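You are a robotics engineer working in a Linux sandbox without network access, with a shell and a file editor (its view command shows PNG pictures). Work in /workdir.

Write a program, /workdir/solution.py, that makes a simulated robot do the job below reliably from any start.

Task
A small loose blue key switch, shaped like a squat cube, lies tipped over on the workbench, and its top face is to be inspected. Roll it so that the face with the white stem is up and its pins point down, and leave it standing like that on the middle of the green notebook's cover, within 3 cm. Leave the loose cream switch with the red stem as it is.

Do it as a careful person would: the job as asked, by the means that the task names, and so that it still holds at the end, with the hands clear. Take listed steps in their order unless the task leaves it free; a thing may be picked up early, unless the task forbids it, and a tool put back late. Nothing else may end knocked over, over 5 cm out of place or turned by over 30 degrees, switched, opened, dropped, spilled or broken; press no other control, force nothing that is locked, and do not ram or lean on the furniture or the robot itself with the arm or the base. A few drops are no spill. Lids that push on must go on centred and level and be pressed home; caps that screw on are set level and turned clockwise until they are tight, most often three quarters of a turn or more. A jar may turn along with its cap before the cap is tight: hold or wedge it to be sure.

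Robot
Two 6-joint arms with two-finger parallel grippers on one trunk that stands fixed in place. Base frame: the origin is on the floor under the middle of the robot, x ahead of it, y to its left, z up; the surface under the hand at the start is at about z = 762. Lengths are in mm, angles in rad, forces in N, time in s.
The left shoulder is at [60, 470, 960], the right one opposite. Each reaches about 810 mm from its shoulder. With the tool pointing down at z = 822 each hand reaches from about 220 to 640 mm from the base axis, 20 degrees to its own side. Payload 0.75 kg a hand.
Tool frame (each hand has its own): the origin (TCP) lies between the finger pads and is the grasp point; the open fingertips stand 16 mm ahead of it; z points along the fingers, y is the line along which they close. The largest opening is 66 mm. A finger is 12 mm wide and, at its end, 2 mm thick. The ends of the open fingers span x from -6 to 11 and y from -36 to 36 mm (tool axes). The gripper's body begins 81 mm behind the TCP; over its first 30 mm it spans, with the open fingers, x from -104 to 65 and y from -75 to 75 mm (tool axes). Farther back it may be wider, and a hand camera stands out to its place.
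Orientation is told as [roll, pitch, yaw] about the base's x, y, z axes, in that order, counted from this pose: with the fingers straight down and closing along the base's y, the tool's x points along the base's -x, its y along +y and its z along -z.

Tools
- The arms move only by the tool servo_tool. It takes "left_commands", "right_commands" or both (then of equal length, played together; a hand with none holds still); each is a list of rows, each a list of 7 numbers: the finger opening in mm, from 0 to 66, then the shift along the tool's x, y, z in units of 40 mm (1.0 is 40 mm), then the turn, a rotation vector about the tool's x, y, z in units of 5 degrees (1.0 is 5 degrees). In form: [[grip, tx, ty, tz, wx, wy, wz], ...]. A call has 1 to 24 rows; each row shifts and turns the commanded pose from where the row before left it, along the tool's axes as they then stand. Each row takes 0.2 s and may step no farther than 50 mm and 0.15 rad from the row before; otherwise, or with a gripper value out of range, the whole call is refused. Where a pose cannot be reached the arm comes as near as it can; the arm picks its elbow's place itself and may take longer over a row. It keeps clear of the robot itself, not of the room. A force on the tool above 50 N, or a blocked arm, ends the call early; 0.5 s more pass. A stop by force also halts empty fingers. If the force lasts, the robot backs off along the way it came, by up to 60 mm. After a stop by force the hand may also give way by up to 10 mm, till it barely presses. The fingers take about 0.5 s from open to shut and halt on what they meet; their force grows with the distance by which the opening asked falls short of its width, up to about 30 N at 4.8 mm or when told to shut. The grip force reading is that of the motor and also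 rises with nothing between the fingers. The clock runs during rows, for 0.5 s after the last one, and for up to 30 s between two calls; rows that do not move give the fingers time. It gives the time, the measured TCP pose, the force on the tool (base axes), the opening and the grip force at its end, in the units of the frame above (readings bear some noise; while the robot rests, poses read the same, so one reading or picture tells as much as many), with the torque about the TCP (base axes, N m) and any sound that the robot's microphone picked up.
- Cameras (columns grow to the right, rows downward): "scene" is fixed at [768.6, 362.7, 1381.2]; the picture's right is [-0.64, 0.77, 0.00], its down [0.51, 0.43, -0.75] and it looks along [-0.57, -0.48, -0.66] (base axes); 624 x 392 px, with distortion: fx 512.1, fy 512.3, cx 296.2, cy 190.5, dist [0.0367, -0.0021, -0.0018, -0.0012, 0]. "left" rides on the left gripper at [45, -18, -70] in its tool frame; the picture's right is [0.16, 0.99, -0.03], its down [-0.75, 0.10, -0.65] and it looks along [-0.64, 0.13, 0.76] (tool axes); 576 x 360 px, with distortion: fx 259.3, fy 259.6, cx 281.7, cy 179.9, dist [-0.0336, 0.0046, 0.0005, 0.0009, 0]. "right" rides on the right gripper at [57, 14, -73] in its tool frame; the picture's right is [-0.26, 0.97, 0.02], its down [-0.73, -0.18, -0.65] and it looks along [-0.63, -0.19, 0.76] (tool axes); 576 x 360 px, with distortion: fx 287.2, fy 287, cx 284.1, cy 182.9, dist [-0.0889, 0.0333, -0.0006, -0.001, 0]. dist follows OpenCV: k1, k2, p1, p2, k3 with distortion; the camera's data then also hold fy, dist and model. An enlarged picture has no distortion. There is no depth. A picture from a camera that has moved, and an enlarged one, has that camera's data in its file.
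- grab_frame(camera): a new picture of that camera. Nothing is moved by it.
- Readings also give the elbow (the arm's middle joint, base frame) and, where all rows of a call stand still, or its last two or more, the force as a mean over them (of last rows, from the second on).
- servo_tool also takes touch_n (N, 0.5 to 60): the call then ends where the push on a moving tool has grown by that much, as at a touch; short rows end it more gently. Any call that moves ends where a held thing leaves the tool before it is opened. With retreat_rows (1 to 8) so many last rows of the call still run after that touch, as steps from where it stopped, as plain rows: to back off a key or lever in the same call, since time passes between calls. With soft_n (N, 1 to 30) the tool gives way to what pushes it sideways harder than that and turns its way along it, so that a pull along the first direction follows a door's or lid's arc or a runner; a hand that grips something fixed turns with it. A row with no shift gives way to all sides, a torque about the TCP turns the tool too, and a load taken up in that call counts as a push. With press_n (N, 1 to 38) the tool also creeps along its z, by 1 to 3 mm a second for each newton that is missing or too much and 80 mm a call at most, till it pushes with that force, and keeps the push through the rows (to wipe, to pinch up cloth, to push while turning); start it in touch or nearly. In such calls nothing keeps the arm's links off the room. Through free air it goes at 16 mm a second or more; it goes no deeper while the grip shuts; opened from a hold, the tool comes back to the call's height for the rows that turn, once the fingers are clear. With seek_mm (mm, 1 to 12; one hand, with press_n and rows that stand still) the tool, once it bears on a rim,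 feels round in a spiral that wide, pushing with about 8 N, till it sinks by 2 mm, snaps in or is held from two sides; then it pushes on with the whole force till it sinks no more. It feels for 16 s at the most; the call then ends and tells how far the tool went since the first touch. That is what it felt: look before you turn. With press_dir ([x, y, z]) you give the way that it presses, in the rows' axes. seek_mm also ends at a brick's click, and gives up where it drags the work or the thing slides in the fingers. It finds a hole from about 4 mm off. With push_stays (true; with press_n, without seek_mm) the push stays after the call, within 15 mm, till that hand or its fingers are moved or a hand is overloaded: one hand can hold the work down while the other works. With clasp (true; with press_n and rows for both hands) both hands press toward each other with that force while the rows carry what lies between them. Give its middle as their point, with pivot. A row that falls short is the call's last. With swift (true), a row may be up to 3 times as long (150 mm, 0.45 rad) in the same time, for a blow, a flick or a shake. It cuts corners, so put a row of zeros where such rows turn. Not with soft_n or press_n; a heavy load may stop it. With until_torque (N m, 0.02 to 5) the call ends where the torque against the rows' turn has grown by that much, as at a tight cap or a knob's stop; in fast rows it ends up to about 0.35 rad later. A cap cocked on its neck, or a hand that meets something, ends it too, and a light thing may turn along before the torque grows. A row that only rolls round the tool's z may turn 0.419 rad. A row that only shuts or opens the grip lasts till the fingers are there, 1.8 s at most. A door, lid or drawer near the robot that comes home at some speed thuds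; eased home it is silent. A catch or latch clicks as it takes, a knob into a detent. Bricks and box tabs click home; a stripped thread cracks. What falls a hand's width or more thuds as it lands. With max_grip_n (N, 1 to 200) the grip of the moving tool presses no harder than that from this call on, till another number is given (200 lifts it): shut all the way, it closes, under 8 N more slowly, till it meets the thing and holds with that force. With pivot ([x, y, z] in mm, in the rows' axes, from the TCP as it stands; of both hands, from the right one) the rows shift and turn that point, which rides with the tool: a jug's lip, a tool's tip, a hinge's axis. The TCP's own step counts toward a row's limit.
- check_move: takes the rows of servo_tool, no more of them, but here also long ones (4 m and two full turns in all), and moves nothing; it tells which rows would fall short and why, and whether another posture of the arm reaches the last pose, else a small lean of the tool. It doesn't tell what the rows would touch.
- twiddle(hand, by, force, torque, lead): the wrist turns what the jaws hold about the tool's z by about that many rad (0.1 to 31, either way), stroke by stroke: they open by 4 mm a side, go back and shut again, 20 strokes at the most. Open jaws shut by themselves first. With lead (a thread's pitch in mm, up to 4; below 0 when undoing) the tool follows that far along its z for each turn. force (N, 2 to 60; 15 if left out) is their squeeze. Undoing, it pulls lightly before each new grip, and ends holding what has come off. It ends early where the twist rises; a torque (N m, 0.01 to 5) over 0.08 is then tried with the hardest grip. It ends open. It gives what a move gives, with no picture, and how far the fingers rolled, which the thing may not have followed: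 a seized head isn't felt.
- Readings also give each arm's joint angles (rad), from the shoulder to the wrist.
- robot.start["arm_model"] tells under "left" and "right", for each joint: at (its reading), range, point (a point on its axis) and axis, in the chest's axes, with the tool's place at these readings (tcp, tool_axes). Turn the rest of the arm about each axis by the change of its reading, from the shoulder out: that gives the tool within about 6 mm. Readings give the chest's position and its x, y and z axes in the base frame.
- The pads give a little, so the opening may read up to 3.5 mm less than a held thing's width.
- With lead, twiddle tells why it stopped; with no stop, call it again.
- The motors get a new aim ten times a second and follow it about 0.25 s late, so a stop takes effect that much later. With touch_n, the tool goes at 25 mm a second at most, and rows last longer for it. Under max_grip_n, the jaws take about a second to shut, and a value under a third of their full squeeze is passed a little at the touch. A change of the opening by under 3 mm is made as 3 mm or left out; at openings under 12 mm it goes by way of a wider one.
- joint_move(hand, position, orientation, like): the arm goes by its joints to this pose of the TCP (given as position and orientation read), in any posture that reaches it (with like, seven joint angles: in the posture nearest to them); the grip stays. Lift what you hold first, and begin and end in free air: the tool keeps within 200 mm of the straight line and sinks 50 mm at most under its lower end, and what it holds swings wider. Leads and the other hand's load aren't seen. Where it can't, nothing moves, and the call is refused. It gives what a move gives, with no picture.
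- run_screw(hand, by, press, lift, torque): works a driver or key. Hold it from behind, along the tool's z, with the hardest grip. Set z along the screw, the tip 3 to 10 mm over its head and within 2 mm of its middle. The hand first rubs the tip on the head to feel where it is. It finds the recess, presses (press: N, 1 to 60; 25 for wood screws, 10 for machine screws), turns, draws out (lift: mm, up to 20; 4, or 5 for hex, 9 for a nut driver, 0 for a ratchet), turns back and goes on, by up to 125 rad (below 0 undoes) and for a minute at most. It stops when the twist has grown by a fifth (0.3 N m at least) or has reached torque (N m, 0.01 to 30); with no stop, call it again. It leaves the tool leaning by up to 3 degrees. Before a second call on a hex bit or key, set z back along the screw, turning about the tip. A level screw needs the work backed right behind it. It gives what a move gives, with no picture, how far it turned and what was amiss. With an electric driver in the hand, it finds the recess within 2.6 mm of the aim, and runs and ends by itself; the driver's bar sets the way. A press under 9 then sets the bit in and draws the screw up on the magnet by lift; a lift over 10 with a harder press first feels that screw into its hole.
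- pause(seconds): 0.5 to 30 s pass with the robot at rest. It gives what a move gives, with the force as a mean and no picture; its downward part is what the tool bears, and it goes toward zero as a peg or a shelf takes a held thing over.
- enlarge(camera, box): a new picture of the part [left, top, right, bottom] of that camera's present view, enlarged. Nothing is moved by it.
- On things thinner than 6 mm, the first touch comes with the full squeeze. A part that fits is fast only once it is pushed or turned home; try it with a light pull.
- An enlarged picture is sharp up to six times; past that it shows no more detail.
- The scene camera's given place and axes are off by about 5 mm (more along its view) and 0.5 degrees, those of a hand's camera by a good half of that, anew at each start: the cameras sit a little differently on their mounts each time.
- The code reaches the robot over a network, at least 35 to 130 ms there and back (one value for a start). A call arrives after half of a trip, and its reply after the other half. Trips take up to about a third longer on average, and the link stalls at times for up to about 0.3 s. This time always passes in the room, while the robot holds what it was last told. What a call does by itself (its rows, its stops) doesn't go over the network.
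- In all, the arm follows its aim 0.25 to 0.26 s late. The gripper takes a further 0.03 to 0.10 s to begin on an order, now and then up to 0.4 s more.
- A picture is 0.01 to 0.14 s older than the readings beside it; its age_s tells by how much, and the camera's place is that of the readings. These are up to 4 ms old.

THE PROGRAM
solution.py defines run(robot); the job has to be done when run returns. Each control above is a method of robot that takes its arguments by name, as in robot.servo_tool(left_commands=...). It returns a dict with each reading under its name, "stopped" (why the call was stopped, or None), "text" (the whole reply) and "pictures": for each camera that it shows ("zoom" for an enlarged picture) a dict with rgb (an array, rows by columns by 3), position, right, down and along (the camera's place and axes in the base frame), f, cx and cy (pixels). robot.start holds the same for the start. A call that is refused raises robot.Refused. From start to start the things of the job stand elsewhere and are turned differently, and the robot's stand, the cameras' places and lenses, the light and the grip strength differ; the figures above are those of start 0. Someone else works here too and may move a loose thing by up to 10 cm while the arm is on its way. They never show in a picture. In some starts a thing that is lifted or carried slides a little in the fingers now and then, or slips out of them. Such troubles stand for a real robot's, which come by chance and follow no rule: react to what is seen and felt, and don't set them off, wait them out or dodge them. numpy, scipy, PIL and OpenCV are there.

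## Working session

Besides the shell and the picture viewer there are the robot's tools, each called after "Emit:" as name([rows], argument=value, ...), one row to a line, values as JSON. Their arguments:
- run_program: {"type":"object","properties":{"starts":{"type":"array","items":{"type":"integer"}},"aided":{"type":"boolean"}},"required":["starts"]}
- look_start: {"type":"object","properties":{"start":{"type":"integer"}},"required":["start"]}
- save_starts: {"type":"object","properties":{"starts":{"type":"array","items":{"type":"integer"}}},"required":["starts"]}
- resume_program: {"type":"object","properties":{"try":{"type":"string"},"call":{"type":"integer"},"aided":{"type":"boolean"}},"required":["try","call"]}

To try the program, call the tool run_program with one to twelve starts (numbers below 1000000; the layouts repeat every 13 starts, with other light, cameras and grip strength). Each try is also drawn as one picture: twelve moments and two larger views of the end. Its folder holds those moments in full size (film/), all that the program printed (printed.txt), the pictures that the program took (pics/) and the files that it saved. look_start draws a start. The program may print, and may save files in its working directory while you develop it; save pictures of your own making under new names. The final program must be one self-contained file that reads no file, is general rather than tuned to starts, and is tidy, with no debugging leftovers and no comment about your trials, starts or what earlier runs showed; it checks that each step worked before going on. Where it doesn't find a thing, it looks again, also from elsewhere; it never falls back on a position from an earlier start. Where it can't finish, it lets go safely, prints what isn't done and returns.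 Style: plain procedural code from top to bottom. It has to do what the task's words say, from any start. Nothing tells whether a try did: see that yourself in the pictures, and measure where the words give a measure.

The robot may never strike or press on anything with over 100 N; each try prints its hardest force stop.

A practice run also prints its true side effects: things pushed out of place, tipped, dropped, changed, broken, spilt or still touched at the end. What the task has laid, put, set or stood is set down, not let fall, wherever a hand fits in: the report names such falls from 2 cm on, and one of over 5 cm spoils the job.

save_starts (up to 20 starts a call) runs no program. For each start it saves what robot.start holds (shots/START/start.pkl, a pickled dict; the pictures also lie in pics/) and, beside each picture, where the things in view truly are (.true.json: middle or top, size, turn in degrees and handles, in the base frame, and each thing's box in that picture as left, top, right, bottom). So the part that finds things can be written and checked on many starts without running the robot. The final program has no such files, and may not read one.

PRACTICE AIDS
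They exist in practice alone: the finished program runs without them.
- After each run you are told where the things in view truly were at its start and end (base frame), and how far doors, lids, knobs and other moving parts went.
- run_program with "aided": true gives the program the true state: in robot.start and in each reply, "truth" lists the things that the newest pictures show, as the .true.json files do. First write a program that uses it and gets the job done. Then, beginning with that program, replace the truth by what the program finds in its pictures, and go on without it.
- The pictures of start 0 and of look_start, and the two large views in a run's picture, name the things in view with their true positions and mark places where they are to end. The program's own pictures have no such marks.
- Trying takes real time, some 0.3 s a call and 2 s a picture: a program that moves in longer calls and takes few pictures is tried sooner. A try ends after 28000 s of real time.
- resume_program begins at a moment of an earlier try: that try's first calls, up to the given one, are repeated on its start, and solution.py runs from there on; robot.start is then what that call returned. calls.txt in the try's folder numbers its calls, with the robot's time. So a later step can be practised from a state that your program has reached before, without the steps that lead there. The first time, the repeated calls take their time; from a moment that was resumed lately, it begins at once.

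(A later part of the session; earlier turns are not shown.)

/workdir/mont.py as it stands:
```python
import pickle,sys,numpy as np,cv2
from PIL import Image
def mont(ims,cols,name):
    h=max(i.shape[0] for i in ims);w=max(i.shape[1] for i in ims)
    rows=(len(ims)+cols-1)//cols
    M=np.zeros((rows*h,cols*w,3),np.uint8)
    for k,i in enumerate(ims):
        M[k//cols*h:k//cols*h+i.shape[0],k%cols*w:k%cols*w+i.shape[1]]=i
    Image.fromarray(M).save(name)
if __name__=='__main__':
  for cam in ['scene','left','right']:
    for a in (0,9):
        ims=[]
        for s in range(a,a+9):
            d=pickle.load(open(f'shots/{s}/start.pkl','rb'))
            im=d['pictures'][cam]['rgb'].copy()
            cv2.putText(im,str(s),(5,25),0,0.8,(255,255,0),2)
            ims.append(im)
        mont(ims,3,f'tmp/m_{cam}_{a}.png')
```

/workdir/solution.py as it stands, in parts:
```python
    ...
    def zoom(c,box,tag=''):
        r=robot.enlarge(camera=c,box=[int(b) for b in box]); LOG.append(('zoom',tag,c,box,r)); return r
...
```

Emit:
run_program(starts=[0], aided=true)

```text
start 0: the program ran to its end; ended at 74 s after 76 calls; force stops 0; side effects: none; picture: runs/005_start0/film.png
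truly, at the start (base frame, mm): spare low key switch middle [437.0, 180.0, 767.0], turned -24.0 degrees; notebook middle [399.0, -94.0, 768.0], turned -7.0 degrees; key stem middle [436.0, 178.0, 773.0], slid to -0.0 (shut 0.0, open 3.0); key stem middle [366.0, 364.0, 778.0], slid to -0.0 (shut 0.0, open 4.0); spare key switch middle [366.0, 364.0, 769.0], turned -96.0 degrees; row wire middle [520.0, 305.0, 765.0], turned -86.0 degrees; row wire middle [529.0, 309.0, 765.0], turned -86.0 degrees; row wire middle [537.0, 329.0, 765.0], turned -86.0 degrees; black test lead middle [621.0, -212.0, 769.0]; row wire middle [545.0, 341.0, 765.0], turned -86.0 degrees; row four number seven low key switch middle [587.0, 302.0, 777.0], turned 116.0 degrees; row four number six low key switch middle [595.0, 285.0, 777.0], turned 116.0 degrees; row four number eight low key switch middle [579.0, 318.0, 777.0], turned 116.0 degrees; row four number five low key switch middle [603.0, 269.0, 777.0], turned 116.0 degrees; row four number nine low key switch middle [571.0, 334.0, 777.0], turned 116.0 degrees; row four number four low key switch middle [611.0, 252.0, 777.0], turned 116.0 degrees
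truly, at the end (base frame, mm): spare low key switch middle [437.0, 180.0, 767.0], turned -24.0 degrees; notebook middle [399.0, -94.0, 768.0], turned -7.0 degrees; key stem middle [436.0, 178.0, 773.0], slid to -0.0 (shut 0.0, open 3.0); row wire middle [520.0, 305.0, 765.0], turned -86.0 degrees; row wire middle [529.0, 309.0, 765.0], turned -86.0 degrees; row wire middle [537.0, 329.0, 765.0], turned -86.0 degrees; key stem middle [366.0, 364.0, 778.0], slid to -0.0 (shut 0.0, open 4.0); row wire middle [545.0, 341.0, 765.0], turned -86.0 degrees; spare key switch middle [366.0, 364.0, 769.0], turned -96.0 degrees; row four number ten low key switch middle [563.0, 351.0, 777.0], turned 116.0 degrees; keyboard middle [616.0, 306.0, 777.0], turned 116.0 degrees; row four number eleven low key switch middle [554.0, 367.0, 777.0], turned 116.0 degrees; row four number twelve low key switch middle [546.0, 384.0, 777.0], turned 116.0 degrees; row three number ten key switch middle [571.0, 375.0, 776.0], turned 116.0 degrees; row three number eleven key switch middle [563.0, 392.0, 776.0], turned 116.0 degrees; grid mat middle [660.0, 292.0, 763.0], turned -86.0 degrees
truly, parts that move: key stem slides from 0 (shut) to 3 (open) mm: -0 at the start, -0 to -0 on the way, -0 at the end; key stem slides from 0 (shut) to 4 (open) mm: -0 at the start, -0 to -0 on the way, -0 at the end; multimeter dial turns from 0 (shut) to 120 (open) degrees: 0 at the start, 0 to 0 on the way, 0 at the end; row four number three key stem slides from 0 (shut) to 3 (open) mm: -0 at the start, -0 to -0 on the way, -0 at the end
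es the last pose from here)', 'truth': [{'name': 'spare low key switch', 'centre': [437.0, 180.0, 767.0], 'size': [15.0, 15.0, 11.0], 'yaw': -24.0, 'tilt': 27, 'foot_top_z': [759.0, 775.0]}, {'name': 'notebook', 'centre': [399.0, -94.0, 768.0], 'size': [155.0, 210.0, 13.0], 'yaw': -7.0, 'tilt': 0, 'foot_top_z': [762.0, 775.0]}, {'name': 'key stem', 'centre': [436.0, 178.0, 773.0], 'handles': [[436.0, 177.0, 774.0]], 'moves': 'slides', 'axis': [0.19, 0.41, -0.89], 'now': -0.0, 'shut_open': [0.0, 3.0]}, {'name': 'row wire', 'centre': [520.0, 305.0, 765.0], 'size': [73.0, 1.0, 1.0], 'yaw': -86.0, 'tilt': 0, 'foot_top_z': [765.0, 765.0]}, {'name': 'row wire', 'centre': [529.0, 309.0, 765.0], 'size': [73.0, 1.0, 1.0], 'yaw': -86.0, 'tilt': 0, 'foot_top_z': [765.0, 765.0]}, {'name': 'row wire', 'centre': [537.0, 329.0, 765.0], 'size': [73.0, 2.0, 1.0], 'yaw': -86.0, 'tilt': 0, 'foot_top_z': [765.0, 765.0]}, {'name': 'key stem', 'centre': [366.0, 364.0, 778.0], 'handles': [[366.0, 364.0, 780.0]], 'moves': 'slides', 'axis': [0.0, 0.0, -1.0], 'now': -0.0, 'shut_open': [0.0, 4.0]}, {'name': 'row wire', 'centre': [545.0, 341.0, 765.0], 'size': [73.0, 1.0, 1.0], 'yaw': -86.0, 'tilt': 0, 'foot_top_z': [765.0, 765.0]}, {'name': 'spare key switch', 'centre': [366.0, 364.0, 769.0], 'size': [15.0, 15.0, 15.0], 'yaw': -96.0, 'tilt': 0, 'foot_top_z': [762.0, 777.0]}, {'name': 'row four number ten low key switch', 'centre': [563.0, 351.0, 777.0], 'size': [15.0, 15.0, 11.0], 'yaw': 116.0, 'tilt': 180, 'foot_top_z': [772.0, 783.0]}, {'name': 'keyboard', 'centre': [616.0, 306.0, 777.0], 'size': [223.0, 80.0, 4.0], 'yaw': 116.0, 'tilt': 180, 'foot_top_z': [775.0, 779.0]}, {'name': 'row four number eleven low key switch', 'centre': [554.0, 367.0, 777.0], 'size': [15.0, 15.0, 11.0], 'yaw': 116.0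, 'tilt': 180, 'foot_top_z': [772.0, 783.0]}, {'name': 'row four number twelve low key switch', 'centre': [546.0, 384.0, 777.0], 'size': [15.0, 15.0, 11.0], 'yaw': 116.0, 'tilt': 180, 'foot_top_z': [772.0, 783.0]}, {'name': 'row three number ten key switch', 'centre': [571.0, 375.0, 776.0], 'size': [15.0, 15.0, 15.0], 'yaw': 116.0, 'tilt': 180, 'foot_top_z': [768.0, 783.0]}, {'name': 'row three number eleven key switch', 'centre': [563.0, 392.0, 776.0], 'size': [15.0, 15.0, 15.0], 'yaw': 116.0, 'tilt': 180, 'foot_top_z': [768.0, 783.0]}, {'name': 'grid mat', 'centre': [660.0, 292.0, 763.0], 'size': [449.0, 299.0, 3.0], 'yaw': -86.0, 'tilt': 0, 'foot_top_z': [762.0, 765.0]}], 'pictures': {}}
```

```bash
cd /workdir; cut -c1-420 runs/005_start0/printed.txt; ls runs/005_start0 runs/005_start0/pics; head -12 runs/005_start0/calls.txt | cut -c1-200
```

```text
<class 'list'> [{'name': 'spare low key switch', 'centre': [437.0, 180.0, 767.0], 'size': [15.0, 15.0, 11.0], 'yaw': -24.0, 'tilt': 27, 'foot_top_z': [759.0, 775.0]}, {'name': 'notebook', 'centre': [399.0, -94.0, 768.0], 'size': [155.0, 210.0, 13.0], 'yaw': -7.0, 'tilt': 0, 'foot_top_z': [762.0, 775.0]}, {'name': 'key stem', 'centre': [436.0, 178.0, 773.0], 'handles': [[436.0, 177.0, 774.0]], 'moves': 'slides', 'axis
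6.52 times; it has an f, cx and cy of its own
{'position': array([ 768.6,  362.7, 1381.2]), 'right': array([-0.64,  0.77,  0.  ]), 'down': array([ 0.51,  0.43, -0.75]), 'along': array([-0.57, -0.48, -0.66]), 'f': 3339.8, 'cx': -45.2, 'cy': -836.9, 'age_s': 0.02, 'rgb': (388, 624, 3)}
 t 2.2 cmd [437. 180. 827.] err [-1.8 -1.2  0.6] [ 0.11  0.23 -0.11] F [-14.6, 9.9, 1.9] 66.0 None []
0,0 t 3.4 cmd [425. 180. 811.] err [ 4.3 -3.8  5.4] [-0.63 -0.63  0.28] F [4.5, -3.0, 5.4] 66.0 None []
t: 3.4
left_position: [429.3, 176.2, 816.4]
left_orientation: [-0.011, -0.011, 0.005]
left_wrist_force: [4.5, -3.0, 5.4]
left_mean force: [4.16, -2.68, 5.02]
left_moment: [0.09, 0.33, 0.0]
left_grip_width: 66.0
left_finger_force: 0.1
left_joint angles: [0.672, 0.586, 0.0, 1.55, 0.002, 0.991, 0.675]
left_elbow: [229.1, 336.1, 1177.0]
right_position: [401.1, -116.7, 944.4]
right_orientation: [-0.015, 0.01, 0.002]
right_wrist_force: [2.1, 0.9, 1.0]
right_mean force: [1.54, 1.4, 1.04]
right_moment: [-0.06, 0.16, -0.01]
right_grip_width: 66.0
right_finger_force: 0.1
right_joint angles: [0.805, 0.511, 0.0, 1.222, -0.003, 1.428, 0.801]
right_elbow: [198.0, -326.9, 1192.2]
left joints allow a turn about the tool's z of: [3.665, -2.269]
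chest position: [-0.0, 0.1, 959.8]
chest axes: [[1.0, 0.0, 0.0], [0.0, 1.0, 0.0], [0.0, 0.0, 1.0]]
pred [302.15 104.41] seen [321.17  91.86]
 t 5.1 cmd [437. 180. 827.] err [-3.1 -0.9 -1.9] [0.01 0.31 0.39] F [-10.6, 7.4, -1.8] 66.0 None []
-24,0 t 6.4 cmd [426.04 184.88 811.  ] err [ 0.16  0.32 -2.  ] [-0.16  0.2   0.39] F [10.8, -7.0, 0.1] 66.0 None []
pred [292.34 119.67] seen [308.64 108.08]
 t 10.2 cmd [437. 180. 827.] err [-2.5  0.3 -1.8] [ 0.12  0.26 -0.28] F [-11.5, 7.4, -0.9] 66.0 None []
66,0 t 11.5 cmd [432.12 169.04 811.  ] err [-0.02  0.86  1.7 ] [-0.1   0.05  0.  ] F [-13.7, 12.5, 3.7] 66.0 None []
pred [291.24 114.37] seen [291.83 125.07]
 t 14.8 cmd [437. 180. 827.] err [ -1.7   0.6 -13.8] [  0.25   1.31 -12.2 ] F [2.8, -3.6, -6.1] 66.0 None []
150,0 t 16.1 cmd [447.39 174.   811.  ] err [-1.79 -1.6   1.  ] [ -0.35   0.4  -12.09] F [-14.7, 12.2, 3.6] 66.0 None []
pred [291.85 115.01] seen [269.91 125.21]
 t 19.7 cmd [437. 180. 827.] err [-1.4 -1.5 -0.7] [ -0.49  -0.23 -11.54] F [-17.6, 6.3, 2.3] 66.0 None []
66,30 t 20.9 cmd [440.5  187.86 811.91] err [-1.7  -3.36  0.89] [ -0.59   0.17 -11.71] F [-15.9, 7.6, 3.9] 66.0 None []
pred [287.69 132.67] seen [280.27 147.74]
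 t 24.7 cmd [437. 180. 827.] err [ 0.3 -0.7 -2.9] [ -0.52   0.62 -10.9 ] F [-4.7, 4.2, 0.5] 66.0 None []
-24,20 t 25.9 cmd [438.57 179.3  812.81] err [ 1.33 -2.3   2.59] [ -0.85  -0.18 -11.18] F [-1.2, 2.7, 4.4] 66.0 None []
pred [294.82 114.78] seen [310.56 103.15]
 t 29.7 cmd [437. 180. 827.] err [ -1.5  -0.7 -15.8] [  0.6    1.51 -11.65] F [16.0, -13.9, -5.1] 66.0 None []
-114,0 t 31.0 cmd [441.88 190.96 811.  ] err [ 3.32 -3.26 -3.4 ] [ -0.29   0.3  -11.71] F [9.0, -7.3, 1.5] 66.0 None []
pred [289.49 117.8 ] seen [272.27 102.34]
 t 32.7 cmd [437. 180. 827.] err [ 0.7 -0.7  0.6] [ -0.26  -0.27 -11.71] F [-16.4, 8.1, 2.5] 66.0 None []
-114,-25 t 34.2 cmd [447.96 204.61 802.37] err [ 3.04 -4.61  0.03] [ -0.58   0.22 -11.89] F [-17.3, 7.2, 4.5] 66.0 None []
pred [295.77 108.83] seen [293.39 118.49]
 t 37.9 cmd [437. 180. 827.] err [ -0.1   1.1 -14.2] [  0.01   1.27 -11.69] F [12.6, -8.4, -7.0] 66.0 None []
-24,-25 t 39.4 cmd [412.39 190.96 802.37] err [  2.71   3.14 -11.57] [ -0.     0.95 -11.51] F [10.6, -7.6, -5.4] 66.0 None []
pred [297.19 134.05] seen [329.65 123.69]
 t 41.9 cmd [437. 180. 847.] err [ 0.3 -0.2 -0.6] [ -0.6    0.29 -11.69] F [-15.6, 12.0, -0.8] 66.0 None []
same t 42.9 cmd [437. 180. 847.] err [ 0.3 -0.2 -0.6] [ -0.6    0.29 -11.69] F [-14.8, 10.9, -0.2] 66.0 None []
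same t 44.0 cmd [437. 180. 847.] err [ 0.3 -0.2 -0.5] [ -0.6    0.29 -11.69] F [-15.3, 11.5, 0.4] 66.0 None []
same t 45.0 cmd [437. 180. 847.] err [ 0.3 -0.2 -0.5] [ -0.6    0.29 -11.69] F [-15.0, 12.2, 0.9] 66.0 None []
dx t 45.9 cmd [438. 180. 847.] err [-0.4 -0.5 -0.3] [ -0.6    0.29 -11.69] F [-15.2, 10.8, 0.9] 66.0 None []
dx t 46.7 cmd [439. 180. 847.] err [-1.  -0.9  0.2] [ -0.6    0.29 -11.69] F [-14.5, 11.4, -0.3] 66.0 None []
dx t 47.6 cmd [440. 180. 847.] err [-1.4 -1.2  0.4] [ -0.6    0.29 -11.57] F [-15.4, 11.6, -0.3] 66.0 None []
dx t 48.4 cmd [441. 180. 847.] err [-0.9 -2.  -0.2] [ -0.6    0.29 -11.57] F [-15.9, 10.9, -0.4] 66.0 None []
dx t 49.3 cmd [442. 180. 847.] err [-1.6 -2.3 -0.8] [ -0.6    0.29 -11.57] F [-15.6, 11.4, 1.3] 66.0 None []
dx t 50.1 cmd [443. 180. 847.] err [-1.8 -2.3 -0.7] [ -0.6    0.29 -11.57] F [-16.2, 11.4, -0.6] 66.0 None []
dx t 51.0 cmd [442. 180. 847.] err [-0.7 -2.3 -0.7] [ -0.6    0.29 -11.57] F [-12.7, 9.1, -0.3] 66.0 None []
dx t 51.8 cmd [441. 180. 847.] err [ 0.  -2.1 -0.7] [ -0.6    0.35 -11.57] F [-12.7, 10.0, 0.5] 66.0 None []
dx t 52.7 cmd [440. 180. 847.] err [ 0.9 -2.1 -0.7] [ -0.6    0.35 -11.57] F [-7.2, 6.3, 1.7] 66.0 None []
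dx t 53.5 cmd [439. 180. 847.] err [ 1.9 -2.  -0.7] [ -0.6    0.35 -11.51] F [0.6, 1.3, 1.9] 66.0 None []
dx t 54.4 cmd [438. 180. 847.] err [ 1.7 -1.2 -2.6] [ -0.46   0.57 -11.46] F [9.2, -5.8, 2.4] 66.0 None []
dx t 55.3 cmd [437. 180. 847.] err [ 1.6 -0.9 -3.8] [ -0.34   0.67 -11.46] F [10.0, -6.5, 1.4] 66.0 None []
dz t 56.1 cmd [437. 180. 846.] err [ 1.7 -1.  -3.2] [ -0.46   0.57 -11.46] F [9.6, -6.3, 2.6] 66.0 None []
dz t 57.0 cmd [437. 180. 845.] err [ 2.1 -1.3 -2.2] [ -0.47   0.45 -11.46] F [8.0, -4.8, 2.5] 66.0 None []
dz t 57.8 cmd [437. 180. 844.] err [ 1.3 -1.  -2.3] [ -0.47   0.45 -11.46] F [8.3, -5.2, 1.9] 66.0 None []
dz t 58.7 cmd [437. 180. 843.] err [ 1.3 -1.  -1.3] [ -0.47   0.45 -11.46] F [5.4, -2.9, 2.4] 66.0 None []
dz t 59.5 cmd [437. 180. 842.] err [ 1.6 -1.3 -0.3] [ -0.54   0.34 -11.51] F [5.2, -3.4, 3.5] 66.0 None []
dz t 60.4 cmd [437. 180. 841.] err [ 1.8 -1.5  0.7] [ -0.55   0.29 -11.52] F [3.0, -1.3, 3.7] 66.0 None []
dz t 61.3 cmd [437. 180. 842.] err [ 1.8 -1.5 -0.3] [ -0.55   0.29 -11.52] F [2.8, -2.0, 3.3] 66.0 None []
dz t 62.1 cmd [437. 180. 843.] err [ 1.8 -1.5 -1.3] [ -0.55   0.29 -11.52] F [-0.1, 0.5, 3.0] 66.0 None []
dz t 63.0 cmd [437. 180. 844.] err [ 1.8 -1.5 -2.3] [ -0.55   0.29 -11.52] F [-2.4, 1.8, -0.6] 66.0 None []
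dz t 63.8 cmd [437. 180. 845.] err [ 1.8 -1.5 -3.3] [ -0.55   0.29 -11.52] F [4.4, -3.5, 0.7] 66.0 None []
dz t 64.7 cmd [437. 180. 846.] err [ 1.  -0.9 -4.4] [ -0.4    0.56 -11.51] F [-3.6, 2.8, -1.0] 66.0 None []
dz t 65.6 cmd [437. 180. 847.] err [ 0.2 -0.4 -5.3] [ -0.33   0.73 -11.51] F [-4.4, 3.9, -1.8] 66.0 None []
g t 66.8 cmd [437. 180. 847.] err [ 0.2 -0.3 -5.3] [ -0.33   0.73 -11.51] F [-4.4, 3.9, -2.0] 66.0 None []
g t 68.4 cmd [437. 180. 847.] err [ 0.2 -0.3 -5.3] [ -0.22   0.71 -11.51] F [-3.7, 3.7, -2.0] 40.0 None []
g t 70.0 cmd [437. 180. 847.] err [ 0.2 -0.3 -5.3] [ -0.22   0.71 -11.51] F [-4.3, 2.7, -1.8] 25.0 None []
g t 71.6 cmd [437. 180. 847.] err [ 0.3 -0.2 -5.3] [ -0.22   0.71 -11.51] F [-2.1, 2.6, -1.2] 15.0 None []
g t 73.2 cmd [437. 180. 847.] err [ 0.3 -0.2 -5.3] [ -0.22   0.71 -11.51] F [-1.4, 1.5, -2.2] 0.0 None []
{'stopped': None, 'text': 'left hand would fall short: row 1 (row 1: joint 2 at its end (1 is at the shoulder); short by 269.0 mm and 0.0 rad; no clear posture reaches the last pose from here)', 'left hand would fall short': 'row 1 (row 1: joint 2 at its end (1 is at the shoulder); short by 269.0 mm and 0.0 rad; no clear posture reaches the last pose from here)', 'truth': [{'name': 'spare low key switch', 'centre': [
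runs/005_start0:
calls.txt
film
film.png
log.pkl
pics
printed.txt
solution.py

runs/005_start0/pics:
000_left.json
000_left.png
000_right.json
000_right.png
000_scene.json
000_scene.png
001_zoom.json
001_zoom.png
004_left.json
004_left.png
005_zoom.json
005_zoom.png
009_left.json
009_left.png
010_zoom.json
010_zoom.png
014_left.json
014_left.png
015_zoom.json
015_zoom.png
019_left.json
019_left.png
020_zoom.json
020_zoom.png
023_left.json
023_left.png
024_zoom.json
024_zoom.png
028_left.json
028_left.png
029_zoom.json
029_zoom.png
033_left.json
033_left.png
034_zoom.json
034_zoom.png
038_left.json
038_left.png
039_zoom.json
039_zoom.png
043_left.json
043_left.png
044_zoom.json
044_zoom.png
079_left.json
079_left.png
081_left.json
081_left.png
084_left.json
084_left.png
086_left.json
086_left.png
088_left.json
088_left.png
1 0.1 s enlarge
2 2.2 s servo_tool
3 3.4 s servo_tool
4 3.5 s grab_frame
5 3.7 s enlarge
6 5.1 s servo_tool
7 6.4 s servo_tool
8 6.5 s grab_frame
9 6.7 s enlarge
10 10.2 s servo_tool
11 11.5 s servo_tool
12 11.6 s grab_frame
```

View /workdir/runs/005_start0/film.png

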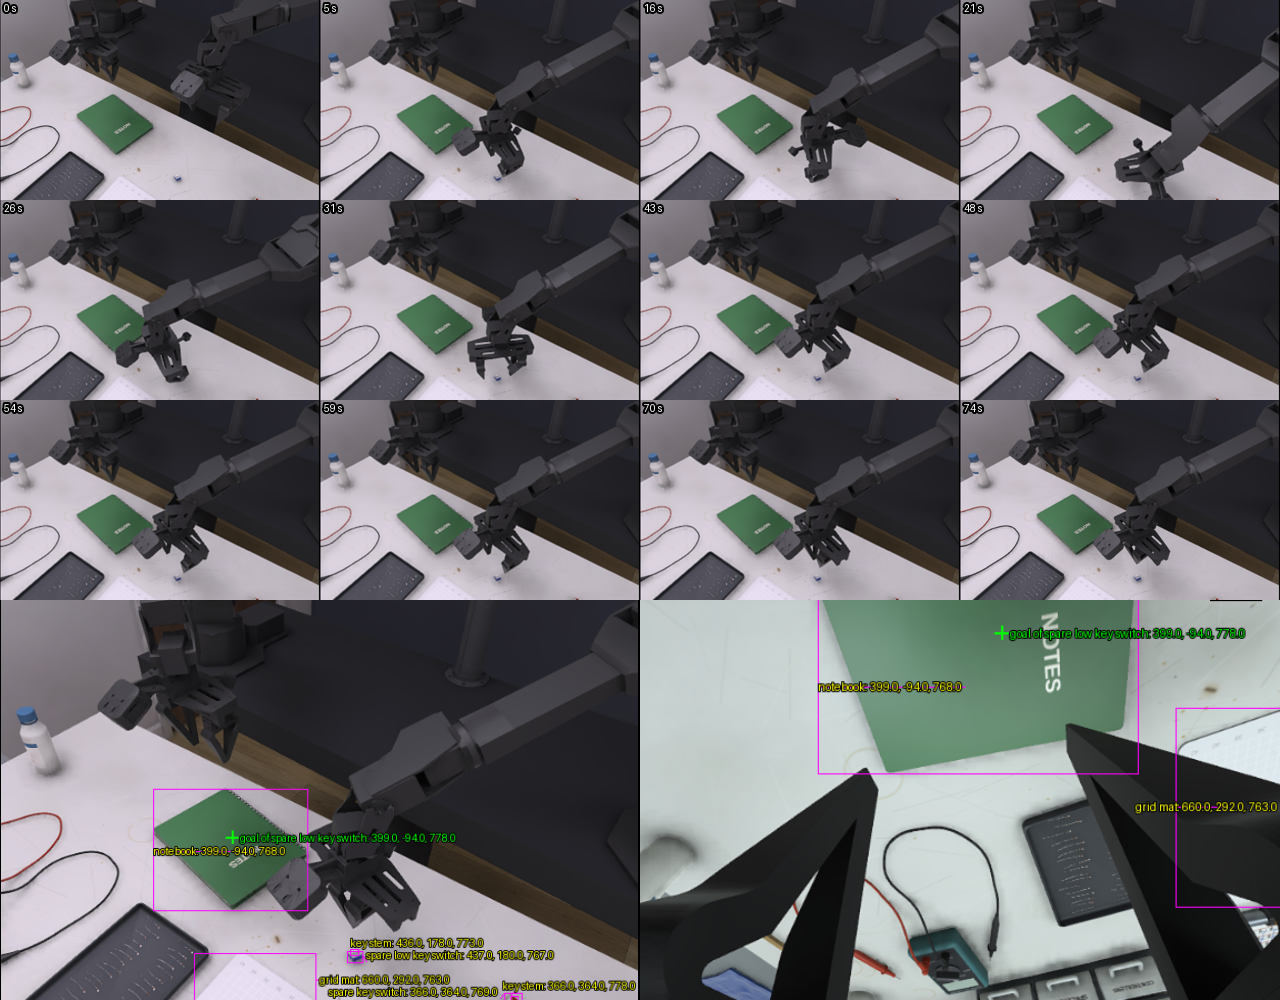

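```bash
cd /workdir; cat runs/005_start0/pics/005_zoom.json; echo; cat runs/005_start0/pics/004_left.json; python3 - <<'E'
import glob,numpy as np,pickle
from PIL import Image
from mont import mont
L=pickle.load(open('runs/005_start0/log.pkl','rb'))
for l in L:
    if l[0]=='zoom': print([int(b) for b in l[3]],l[4]['text'],{k:(v if k!='rgb' else v.shape) for k,v in l[4]['pictures']['zoom'].items() if k in('f','cx','cy','rgb')}, list(l[4]))
print([ (l[3]['text'],list(l[3])) for l in L if l[0]=='grab'][0])
fs=sorted(glob.glob('runs/005_start0/pics/*zoom.png'))
ims=[np.array(Image.open(f).convert('RGB')) for f in fs]
mont([i[:360,100:476] for i in ims],4,'tmp/a.png')
fs=sorted(glob.glob('runs/005_start0/pics/*left.png'))
mont([np.array(Image.open(f).convert('RGB')) for f in [fs[1]]+fs[-5:]],3,'tmp/b.png')
E
```

```text
{"position": [384.3, 158.1, 886.7], "right": [-0.1658, 0.9859, 0.0235], "down": [0.7452, 0.1097, 0.6578], "along": [0.6459, 0.1265, -0.7529], "f": 1142.4, "cx": 113.0, "cy": 574.1, "age_s": 0.022}
{"position": [384.3, 158.1, 886.7], "right": [-0.1658, 0.9859, 0.0235], "down": [0.7452, 0.1097, 0.6578], "along": [0.6459, 0.1265, -0.7529], "f": 259.3, "cx": 281.7, "cy": 179.9, "fy": 259.6, "dist": [-0.0336, 0.0046, 0.0005, 0.0009, 0], "model": "radial", "age_s": 0.039}[321, 319, 381, 379] 6.52 times; it has an f, cx and cy of its own {'f': 3339.8, 'cx': -45.2, 'cy': -836.9, 'rgb': (388, 624, 3)} ['stopped', 'text', '6.52 times; it has an f, cx and cy of its own', 'truth', 'pictures']
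[273, 51, 369, 131] 4.41 times; it has an f, cx and cy of its own {'f': 1142.4, 'cx': 113.0, 'cy': 574.1, 'rgb': (358, 576, 3)} ['stopped', 'text', '4.41 times; it has an f, cx and cy of its own', 'truth', 'pictures']
[260, 68, 356, 148] 4.43 times; it has an f, cx and cy of its own {'f': 1148.5, 'cx': 170.5, 'cy': 499.4, 'rgb': (358, 576, 3)} ['stopped', 'text', '4.43 times; it has an f, cx and cy of its own', 'truth', 'pictures']
[243, 85, 339, 165] 4.45 times; it has an f, cx and cy of its own {'f': 1153.4, 'cx': 246.5, 'cy': 424.4, 'rgb': (358, 576, 3)} ['stopped', 'text', '4.45 times; it has an f, cx and cy of its own', 'truth', 'pictures']
[221, 85, 317, 165] 4.44 times; it has an f, cx and cy of its own {'f': 1152.2, 'cx': 344.9, 'cy': 424.3, 'rgb': (358, 576, 3)} ['stopped', 'text', '4.44 times; it has an f, cx and cy of its own', 'truth', 'pictures']
[232, 107, 328, 187] 4.46 times; it has an f, cx and cy of its own {'f': 1157.1, 'cx': 295.7, 'cy': 326.5, 'rgb': (358, 576, 3)} ['stopped', 'text', '4.46 times; it has an f, cx and cy of its own', 'truth', 'pictures']
[262, 63, 358, 143] 4.42 times; it has an f, cx and cy of its own {'f': 1147.3, 'cx': 161.7, 'cy': 521.7, 'rgb': (358, 576, 3)} ['stopped', 'text', '4.42 times; it has an f, cx and cy of its own', 'truth', 'pictures']
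[224, 62, 320, 142] 4.42 times; it has an f, cx and cy of its own {'f': 1147.3, 'cx': 331.6, 'cy': 525.9, 'rgb': (358, 576, 3)} ['stopped', 'text', '4.42 times; it has an f, cx and cy of its own', 'truth', 'pictures']
[245, 78, 341, 158] 4.45 times; it has an f, cx and cy of its own {'f': 1153.4, 'cx': 237.5, 'cy': 455.7, 'rgb': (358, 576, 3)} ['stopped', 'text', '4.45 times; it has an f, cx and cy of its own', 'truth', 'pictures']
[281, 83, 377, 163] 4.44 times; it has an f, cx and cy of its own {'f': 1151.0, 'cx': 76.3, 'cy': 433.4, 'rgb': (358, 576, 3)} ['stopped', 'text', '4.44 times; it has an f, cx and cy of its own', 'truth', 'pictures']
('taken', ['stopped', 'text', 'taken', 'truth', 'pictures'])
```

View /workdir/tmp/a.png

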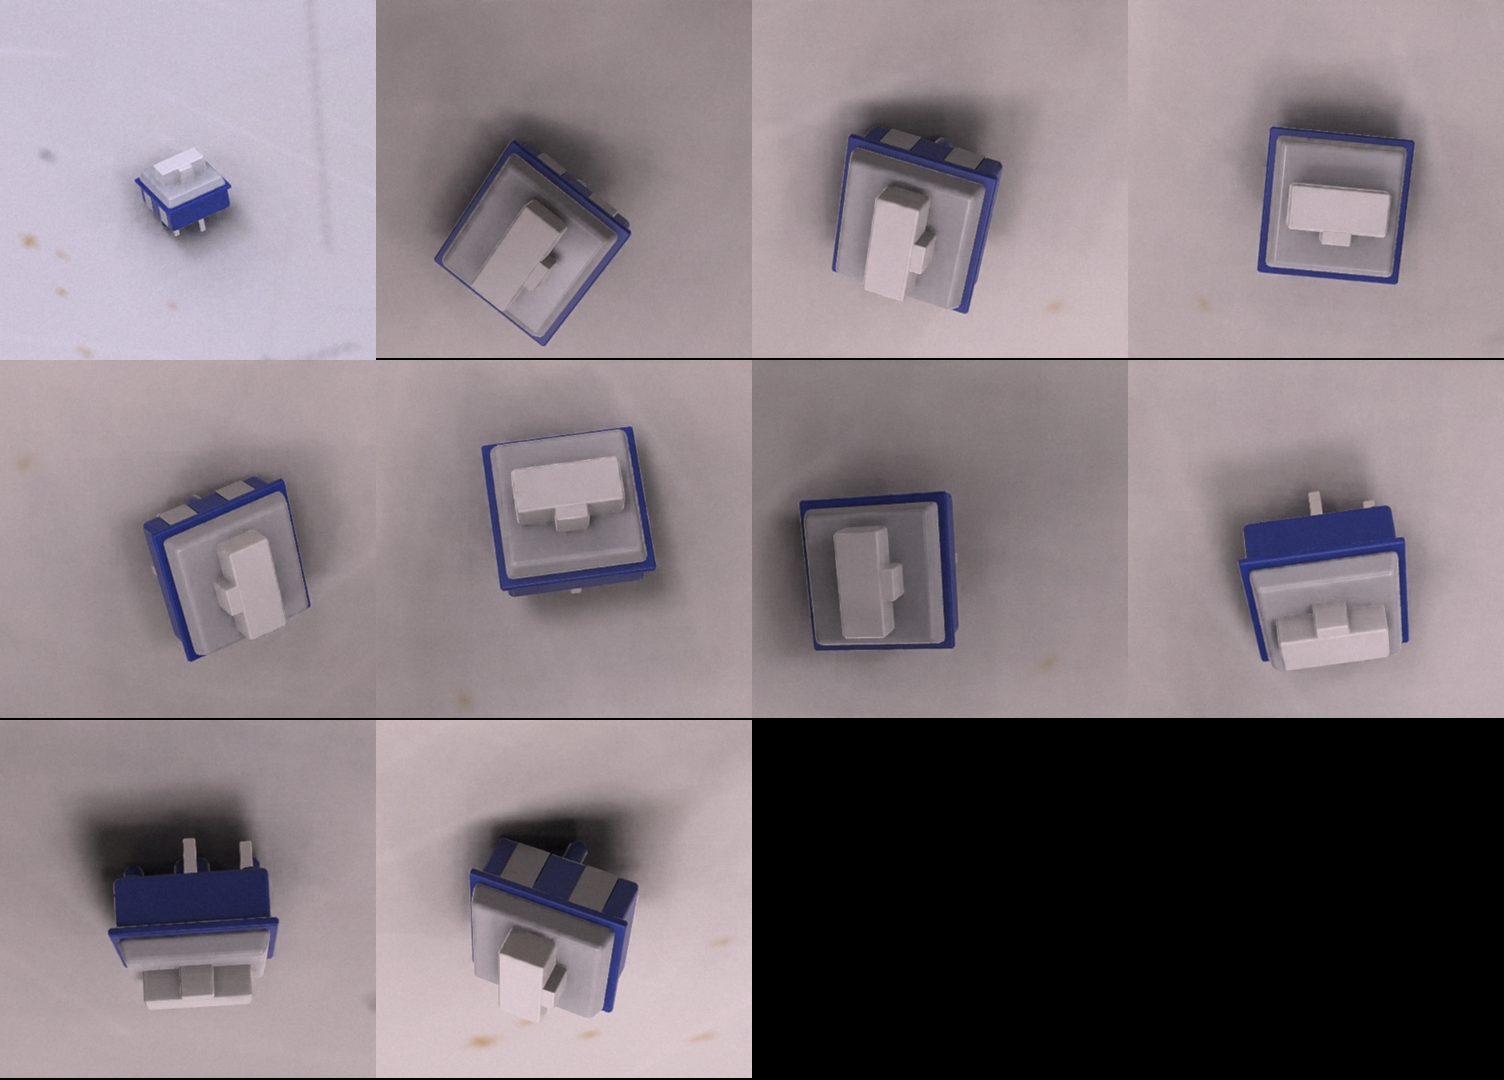

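View /workdir/tmp/b.png

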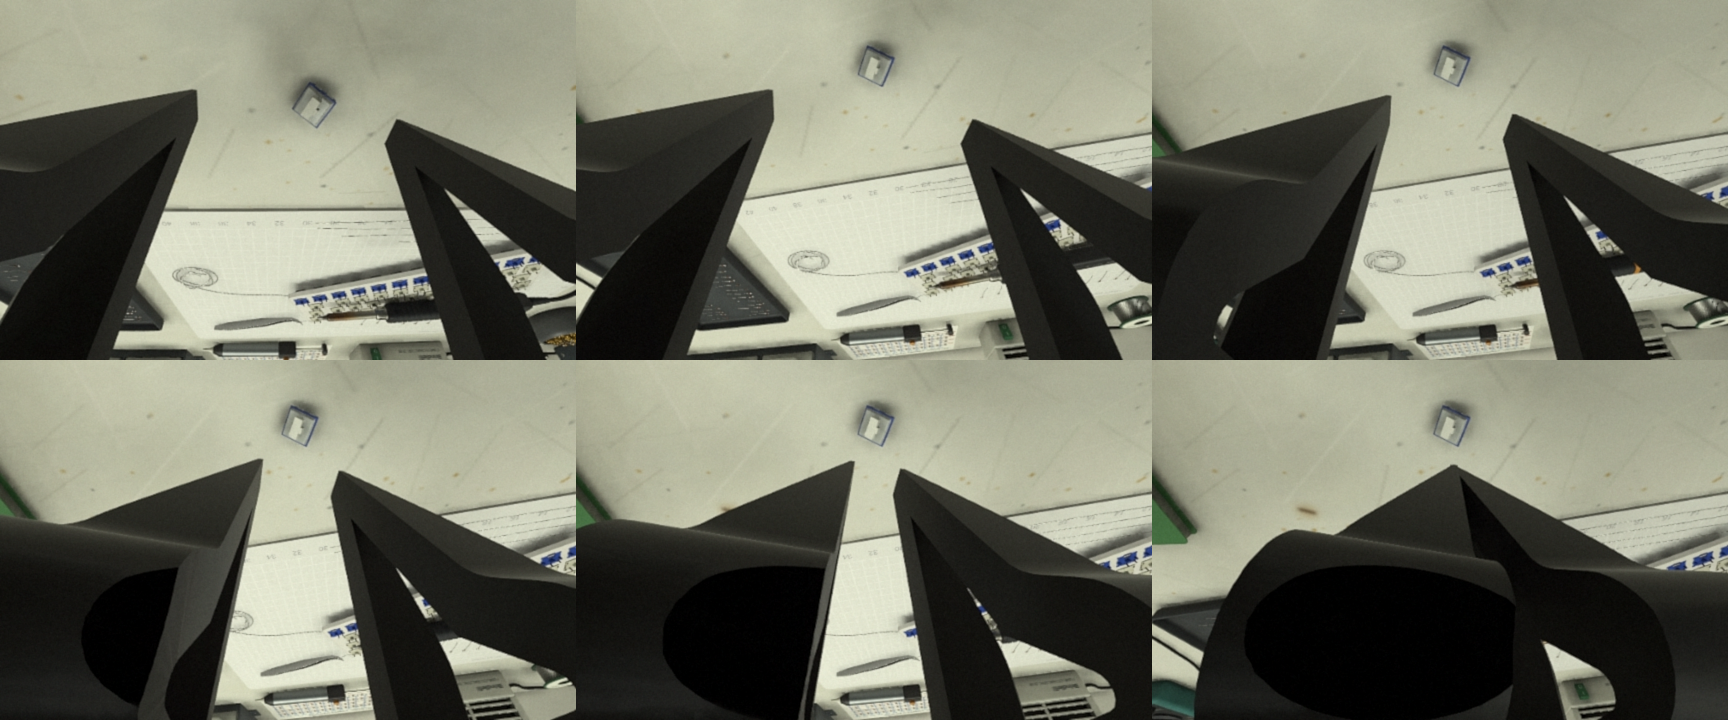

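```bash
cd /workdir; cat > kin.py <<'E'
import numpy as np
from scipy.spatial.transform import Rotation as Rot
import cv2
np.set_printoptions(precision=2,suppress=True,linewidth=200)
DOWN=np.diag([-1.,1,-1])
J=[0,1,3,4,5,6]
def rot(v): return cv2.Rodrigues(np.asarray(v,float))[0]
def rotvec(R): return Rot.from_matrix(R).as_rotvec()
def pose(r,h): return np.array(r[h+'_position'],float), Rot.from_euler('xyz',r[h+'_orientation']).as_matrix()@DOWN
def model(st,h):
    m=st['arm_model'][h]; c=np.array([0,0,960.])
    U,_,V=np.linalg.svd(np.array(m['tool_axes']).T)
    return dict(at=np.array(m['at'])[J],rng=np.array(m['range'])[J],pt=np.array(m['point'])[J]+c,ax=np.array(m['axis'])[J],p=np.array(m['tcp'])+c,R=U@V)
def fk(m,q):
    R=np.eye(3);t=np.zeros(3);A=[];P=[]
    for a,p,d in zip(m['ax'],m['pt'],q-m['at']):
        A.append(R@a);P.append(R@p+t)
        r=rot(a*d); t=t+R@(p-r@p); R=R@r
    p=R@m['p']+t; A=np.array(A)
    return p,R@m['R'],np.vstack([np.cross(A,p-np.array(P)).T,A.T])
def ik(m,p,R,q):
    q=q.copy()
    for _ in range(30):
        a,B,Jm=fk(m,q); e=np.r_[p-a,rotvec(R@B.T)]
        q+=np.linalg.solve(Jm,e)
    return q
E
python3 - <<'E'
from kin import *
import pickle
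st=pickle.load(open('shots/0/start.pkl','rb'));L=pickle.load(open('runs/005_start0/log.pkl','rb'))
m=model(st,'left')
print(pose(st,'left')[1].round(4).tolist(),st['arm_model']['left']['tool_axes'])
m['R']=m['R'].T if np.abs(m['R'].T-pose(st,'left')[1]).max()<np.abs(m['R']-pose(st,'left')[1]).max() else m['R']
ql=None
for l in L:
    if l[0]!='go': continue
    r=l[-1];q=np.array(r['left_joint angles'])[J];p,R=pose(r,'left');a,B,Jm=fk(m,q)
    Rc=l[4] if r['t']<14 else rot([0,0,np.radians(-11.65)])@l[4]
    qc=ik(m,l[3],Rc,q)
    tau=Jm.T@np.r_[np.array(r['left_wrist_force'])/1000,r['left_moment']]
    print(l[1].ljust(8),(a-p).round(1),'lead',((qc-q)*1000).round(),'tau',tau,'dq',None if ql is None else ((q-ql)*1000).round()); ql=q
E
python3 - <<'E'
from PIL import Image
import numpy as np,cv2
from mont import mont
ims=[]
for n,(x,y) in [('039',(290,205)),('044',(275,205)),('015',(305,205))]:
    im=np.array(Image.open(f'/workdir/runs/005_start0/pics/{n}_zoom.png').convert('RGB'))[y-105:y+105,x-105:x+105]
    ims.append(cv2.resize((255*(im/215.)**0.7).clip(0,255).astype(np.uint8),None,fx=2.8,fy=2.8,interpolation=cv2.INTER_CUBIC))
mont(ims,3,'/workdir/tmp/a.png')
E
```

```text
[[-1.0, 0.0021, -0.009], [0.002, 0.9999, 0.011], [0.009, 0.011, -0.9999]] [[-1.0, 0.0015, 0.0091], [0.0015, 1.0, 0.0098], [-0.0091, 0.0099, -0.9999]]
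         [ 0.  -0.5 -0.1] lead [-4. -0.  3. -2. -6.  1.] tau [ 0.58  1.73  5.96  0.2   3.82 -0.04] dq None
0,0      [-0.2 -0.1  0.3] lead [-1.  3. 17. -1. -5. -5.] tau [-0.22 -3.01 -3.01  0.04 -0.78  0.  ] dq [ 12.  -2.  46.  -1. -63.  21.]
         [-0.1  0.2 -0.4] lead [ -4.  -0.  -8.  -3.   4. -10.] tau [0.29 2.31 4.71 0.16 2.28 0.03] dq [ -12.    2.  -35.    1.   53. -429.]
-24,0    [ 0.2 -0.1  0.6] lead [ 2. -3.  1. -3.  2. -2.] tau [-0.54 -1.62 -4.38 -0.11 -2.2   0.03] dq [  0.  -2.  63.   0. -65.  -2.]
         [ 0.1 -0.4 -0. ] lead [-2. -0. -6. -2.  2.  5.] tau [0.53 2.18 4.93 0.3  2.63 0.03] dq [  -2.    2.  -65.    0.   66. 1557.]
66,0     [-0.1  0.8 -0. ] lead [ 3.  6. -5. -1. -2.  4.] tau [-0.54  1.28  5.99 -0.09  4.02 -0.01] dq [ 19.  30.  -7.  -1. -27.  26.]
         [ 0.2 -0.1 -0.1] lead [  2. -33.   6. -10.   4.  16.] tau [ 0.66  1.92 -0.36  0.04 -1.23 -0.12] dq [ -24.    2.   -5.    8.   24. 1226.]
150,0    [-0.3 -0.   0.1] lead [ -2.   2.   1. -10.  -6.  12.] tau [-0.25  1.35  6.05 -0.24  4.09 -0.08] dq [  1.  28. -49.   0.   2.   1.]
         [-0.2 -0.  -0.4] lead [ -2.   2. -12. -12.  12.   9.] tau [ 2.72  1.17  5.45 -0.66  3.42 -0.07] dq [ -205.     5.    44.   568.   111. -1939.]
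66,30    [0.2 0.3 0.4] lead [ -3.   1.  -1. -11.  -1.   4.] tau [ 1.83  1.06  5.42 -0.83  3.81 -0.01] dq [-16.  29.  -4.   3.  -8. -29.]
         [ 0.  -0.2  0. ] lead [  6. -11.  10. -16.  -4.  -3.] tau [-0.27  0.8   1.91  0.01  1.4   0.01] dq [  213.   163.  -415.  -555.   427. -1056.]
-24,20   [-0.5  0.  -0.4] lead [  3.   2.   5. -13.   1.  -2.] tau [-0.74 -1.38  0.18 -0.16  1.14  0.04] dq [  2.  14.   2.  -3. -29.  -2.]
         [ 0.5 -0.   0.3] lead [ -0. -41.  15.  -6.  -0.   0.] tau [ 0.67 -0.46 -6.    0.09 -3.99 -0.08] dq [    8.  -231.   413.   -18.  -498. -1566.]
-114,0   [-0.4  0.1 -0.2] lead [  1. -20.  24.  -8.  -7.   7.] tau [ 0.34 -2.15 -4.22  0.02 -1.98 -0.07] dq [-26.   0.  16.   2. -38. -31.]
         [-0.   0.2 -0.5] lead [ 1. -1.  1. -5.  2.  6.] tau [ 1.6   1.03  5.37 -0.69  3.34  0.  ] dq [-152.    6.  -14.  478.  117. -386.]
-114,-25 [-0.2 -0.  -0.2] lead [ -3. -16.  27.  -7. -14.   1.] tau [ 1.98  1.03  5.71 -0.6   3.97 -0.03] dq [-52.  59. -12.   5. -14. -71.]
         [0.5 0.1 0.5] lead [  9. -34.   6. -41.  12.  41.] tau [-0.52  1.33 -3.66  0.   -1.97  0.07] dq [ 228. -257.  433. -495. -740. 2064.]
-24,-25  [-0.6 -0.2 -0.4] lead [ 14. -34.   8. -49.  11.  54.] tau [-0.2   0.54 -3.66 -0.11 -1.61 -0.06] dq [  13.   -1.  117.  -40. -117.   51.]
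         [-0.2 -0.1  0.3] lead [  5.   0.  -2. -14.   4.  11.] tau [ 0.03  2.28  6.51 -0.    3.6  -0.03] dq [ -16.  120. -541.   59.  839.  351.]
same     [-0.2 -0.1  0.3] lead [  5.   0.  -2. -14.   4.  11.] tau [ 0.2   1.86  5.93  0.07  3.36 -0.01] dq [0. 0. 0. 0. 0. 0.]
same     [-0.2 -0.1  0.2] lead [  5.   0.  -2. -14.   4.  11.] tau [ 0.1   1.63  6.    0.08  3.48 -0.  ] dq [0. 0. 0. 0. 0. 0.]
same     [-0.2 -0.1  0.2] lead [  5.   0.  -2. -14.   4.  11.] tau [-0.25  1.45  5.95 -0.05  3.54 -0.  ] dq [0. 0. 0. 0. 0. 0.]
dx       [ 0.1 -0.2  0.1] lead [  3.   1.  -2. -14.   4.  10.] tau [0.31 1.4  5.75 0.15 3.44 0.03] dq [ 0.  2. -4.  0.  2.  0.]
dx       [-0.3  0.2 -0.6] lead [  2.   1.  -3. -14.   2.   9.] tau [-0.11  1.9   5.94  0.01  3.34  0.02] dq [ 0.  2. -3.  0.  4.  0.]
dx       [-0.1 -0.1 -0.2] lead [  1.   2.  -4. -14.   2.   8.] tau [0.06 1.99 6.22 0.06 3.52 0.04] dq [ 0.  1. -4.  0.  1.  0.]
dx       [ 0.  -0.6  0.4] lead [ -0.  -0.   1. -14.   2.   6.] tau [0.47 2.04 6.22 0.25 3.52 0.04] dq [ 0.  5. -9.  0.  2.  0.]
dx       [ 0.2  0.6 -0.6] lead [  0.  -2.  -2. -14.   4.   5.] tau [0.19 1.3  5.84 0.11 3.57 0.02] dq [-2.  4. -1.  0.  0.  0.]
dx       [-0.   0.1 -0.6] lead [ -1.  -1.  -3. -14.   4.   4.] tau [0.36 2.21 6.44 0.15 3.61 0.03] dq [ 0.  2. -4.  0.  2.  0.]
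dx       [-0.1  0.1 -0.6] lead [  0.  -4.   2. -14.   2.   5.] tau [0.23 1.68 5.05 0.15 2.87 0.01] dq [0. 0. 0. 0. 0. 0.]
dx       [-0.2  0.2 -0.6] lead [  2.  -6.   6. -14.  -2.   6.] tau [-0.13  1.32  4.99  0.03  2.94  0.03] dq [0. 0. 0. 0. 2. 0.]
dx       [-0.1  0.2 -0.6] lead [  3.  -9.  10. -14.  -4.   8.] tau [-0.3   0.36  2.82 -0.06  1.99  0.  ] dq [0. 0. 0. 0. 0. 0.]
dx       [-0.1  0.1 -0.6] lead [  4. -11.  15. -14.  -5.   7.] tau [-0.64 -0.76 -0.29 -0.17  0.17 -0.03] dq [0. 0. 0. 0. 0. 2.]
dx       [0.1 0.1 0.4] lead [  5. -11.  12. -14.  -3.   8.] tau [-0.48 -2.04 -3.92 -0.12 -1.8   0.  ] dq [ 0. -2.  7.  0. -4.  0.]
dx       [-0.1 -0.4  0.5] lead [  5. -14.  12. -14.  -3.   8.] tau [-0.43 -1.73 -4.06 -0.09 -2.05 -0.02] dq [ 2.  0.  4.  0. -2.  1.]
dz       [-0.4 -0.2  0.6] lead [  5. -12.  12. -14.  -5.   8.] tau [-0.37 -2.26 -4.24 -0.11 -1.97 -0.04] dq [ 0.  0.  1.  0. -1.  0.]
dz       [-0.1 -0.4  0.6] lead [  5. -11.  13. -14.  -3.   8.] tau [-0.5  -1.94 -3.46 -0.1  -1.52 -0.01] dq [ 0.  0.  0.  0. -4.  0.]
dz       [-0.4  0.2  0.1] lead [  5.  -9.   8. -14.  -3.   8.] tau [-0.44 -1.69 -3.44 -0.08 -1.58 -0.01] dq [ 0.  0.  6.  0. -3.  0.]
dz       [-0.4  0.2  0.1] lead [  5.  -8.   9. -14.  -5.   8.] tau [-0.45 -1.61 -2.43 -0.1  -0.95 -0.02] dq [0. 0. 0. 0. 0. 0.]
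dz       [-0.4  0.2  0.1] lead [  5.  -6.  10. -14.  -6.   8.] tau [-0.2  -2.09 -2.72 -0.05 -0.92 -0.03] dq [ 0.  0.  0.  0. -2.  0.]
dz       [-0.3  0.2  0.1] lead [  5.  -4.  11. -14.  -6.   8.] tau [-0.38 -1.83 -1.75 -0.08 -0.32  0.  ] dq [ 0.  0.  0.  0. -2.  0.]
dz       [-0.3  0.2  0.1] lead [  5.  -6.  10. -14.  -4.   8.] tau [-0.03 -1.68 -1.74  0.04 -0.38 -0.03] dq [0. 0. 0. 0. 0. 0.]
dz       [-0.3  0.2  0.1] lead [  5.  -8.   9. -14.  -1.   8.] tau [-0.15 -1.38 -0.66  0.    0.09 -0.01] dq [0. 0. 0. 0. 0. 0.]
dz       [-0.3  0.2  0.1] lead [  5.  -9.   8. -14.   1.   8.] tau [-0.01  0.35  0.88  0.05  0.3   0.03] dq [0. 0. 0. 0. 0. 0.]
dz       [-0.3  0.2  0.1] lead [  5. -11.   7. -14.   4.   8.] tau [ 0.03 -1.32 -2.42  0.1  -1.45  0.01] dq [0. 0. 0. 0. 0. 0.]
dz       [-0.3  0.2  0.2] lead [  5. -12.   6. -14.   1.   8.] tau [ 0.01  0.74  1.54  0.01  0.64 -0.02] dq [0. 0. 0. 0. 5. 0.]
dz       [-0.3  0.3 -0.8] lead [  5. -16.   5. -14.  -0.   8.] tau [-0.21  1.19  2.1  -0.04  0.8   0.02] dq [0. 2. 0. 0. 4. 0.]
g        [-0.7  0.4 -0.8] lead [  5. -16.   5. -14.  -2.   8.] tau [-0.25  1.31  2.18 -0.03  0.83  0.06] dq [0. 0. 0. 0. 2. 0.]
g        [ 0.1  0.3 -0.3] lead [  5. -16.   7. -12.  -2.   8.] tau [-0.36  1.35  2.07 -0.01  0.82  0.04] dq [ 0.  0. -2. -2.  0.  0.]
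g        [ 0.1  0.3 -0.3] lead [  5. -16.   7. -12.  -2.   8.] tau [0.19 1.23 1.96 0.19 0.78 0.04] dq [0. 0. 0. 0. 0. 0.]
g        [-0.4  0.5  0.2] lead [  5. -14.   5. -12.  -2.   8.] tau [-0.41  0.76  1.22 -0.07  0.45  0.04] dq [ 0. -2.  2.  0.  0.  0.]
g        [-0.4  0.5  0.2] lead [  5. -14.   5. -12.  -2.   8.] tau [-0.19  1.13  1.11  0.04  0.24  0.03] dq [0. 0. 0. 0. 0. 0.]
```

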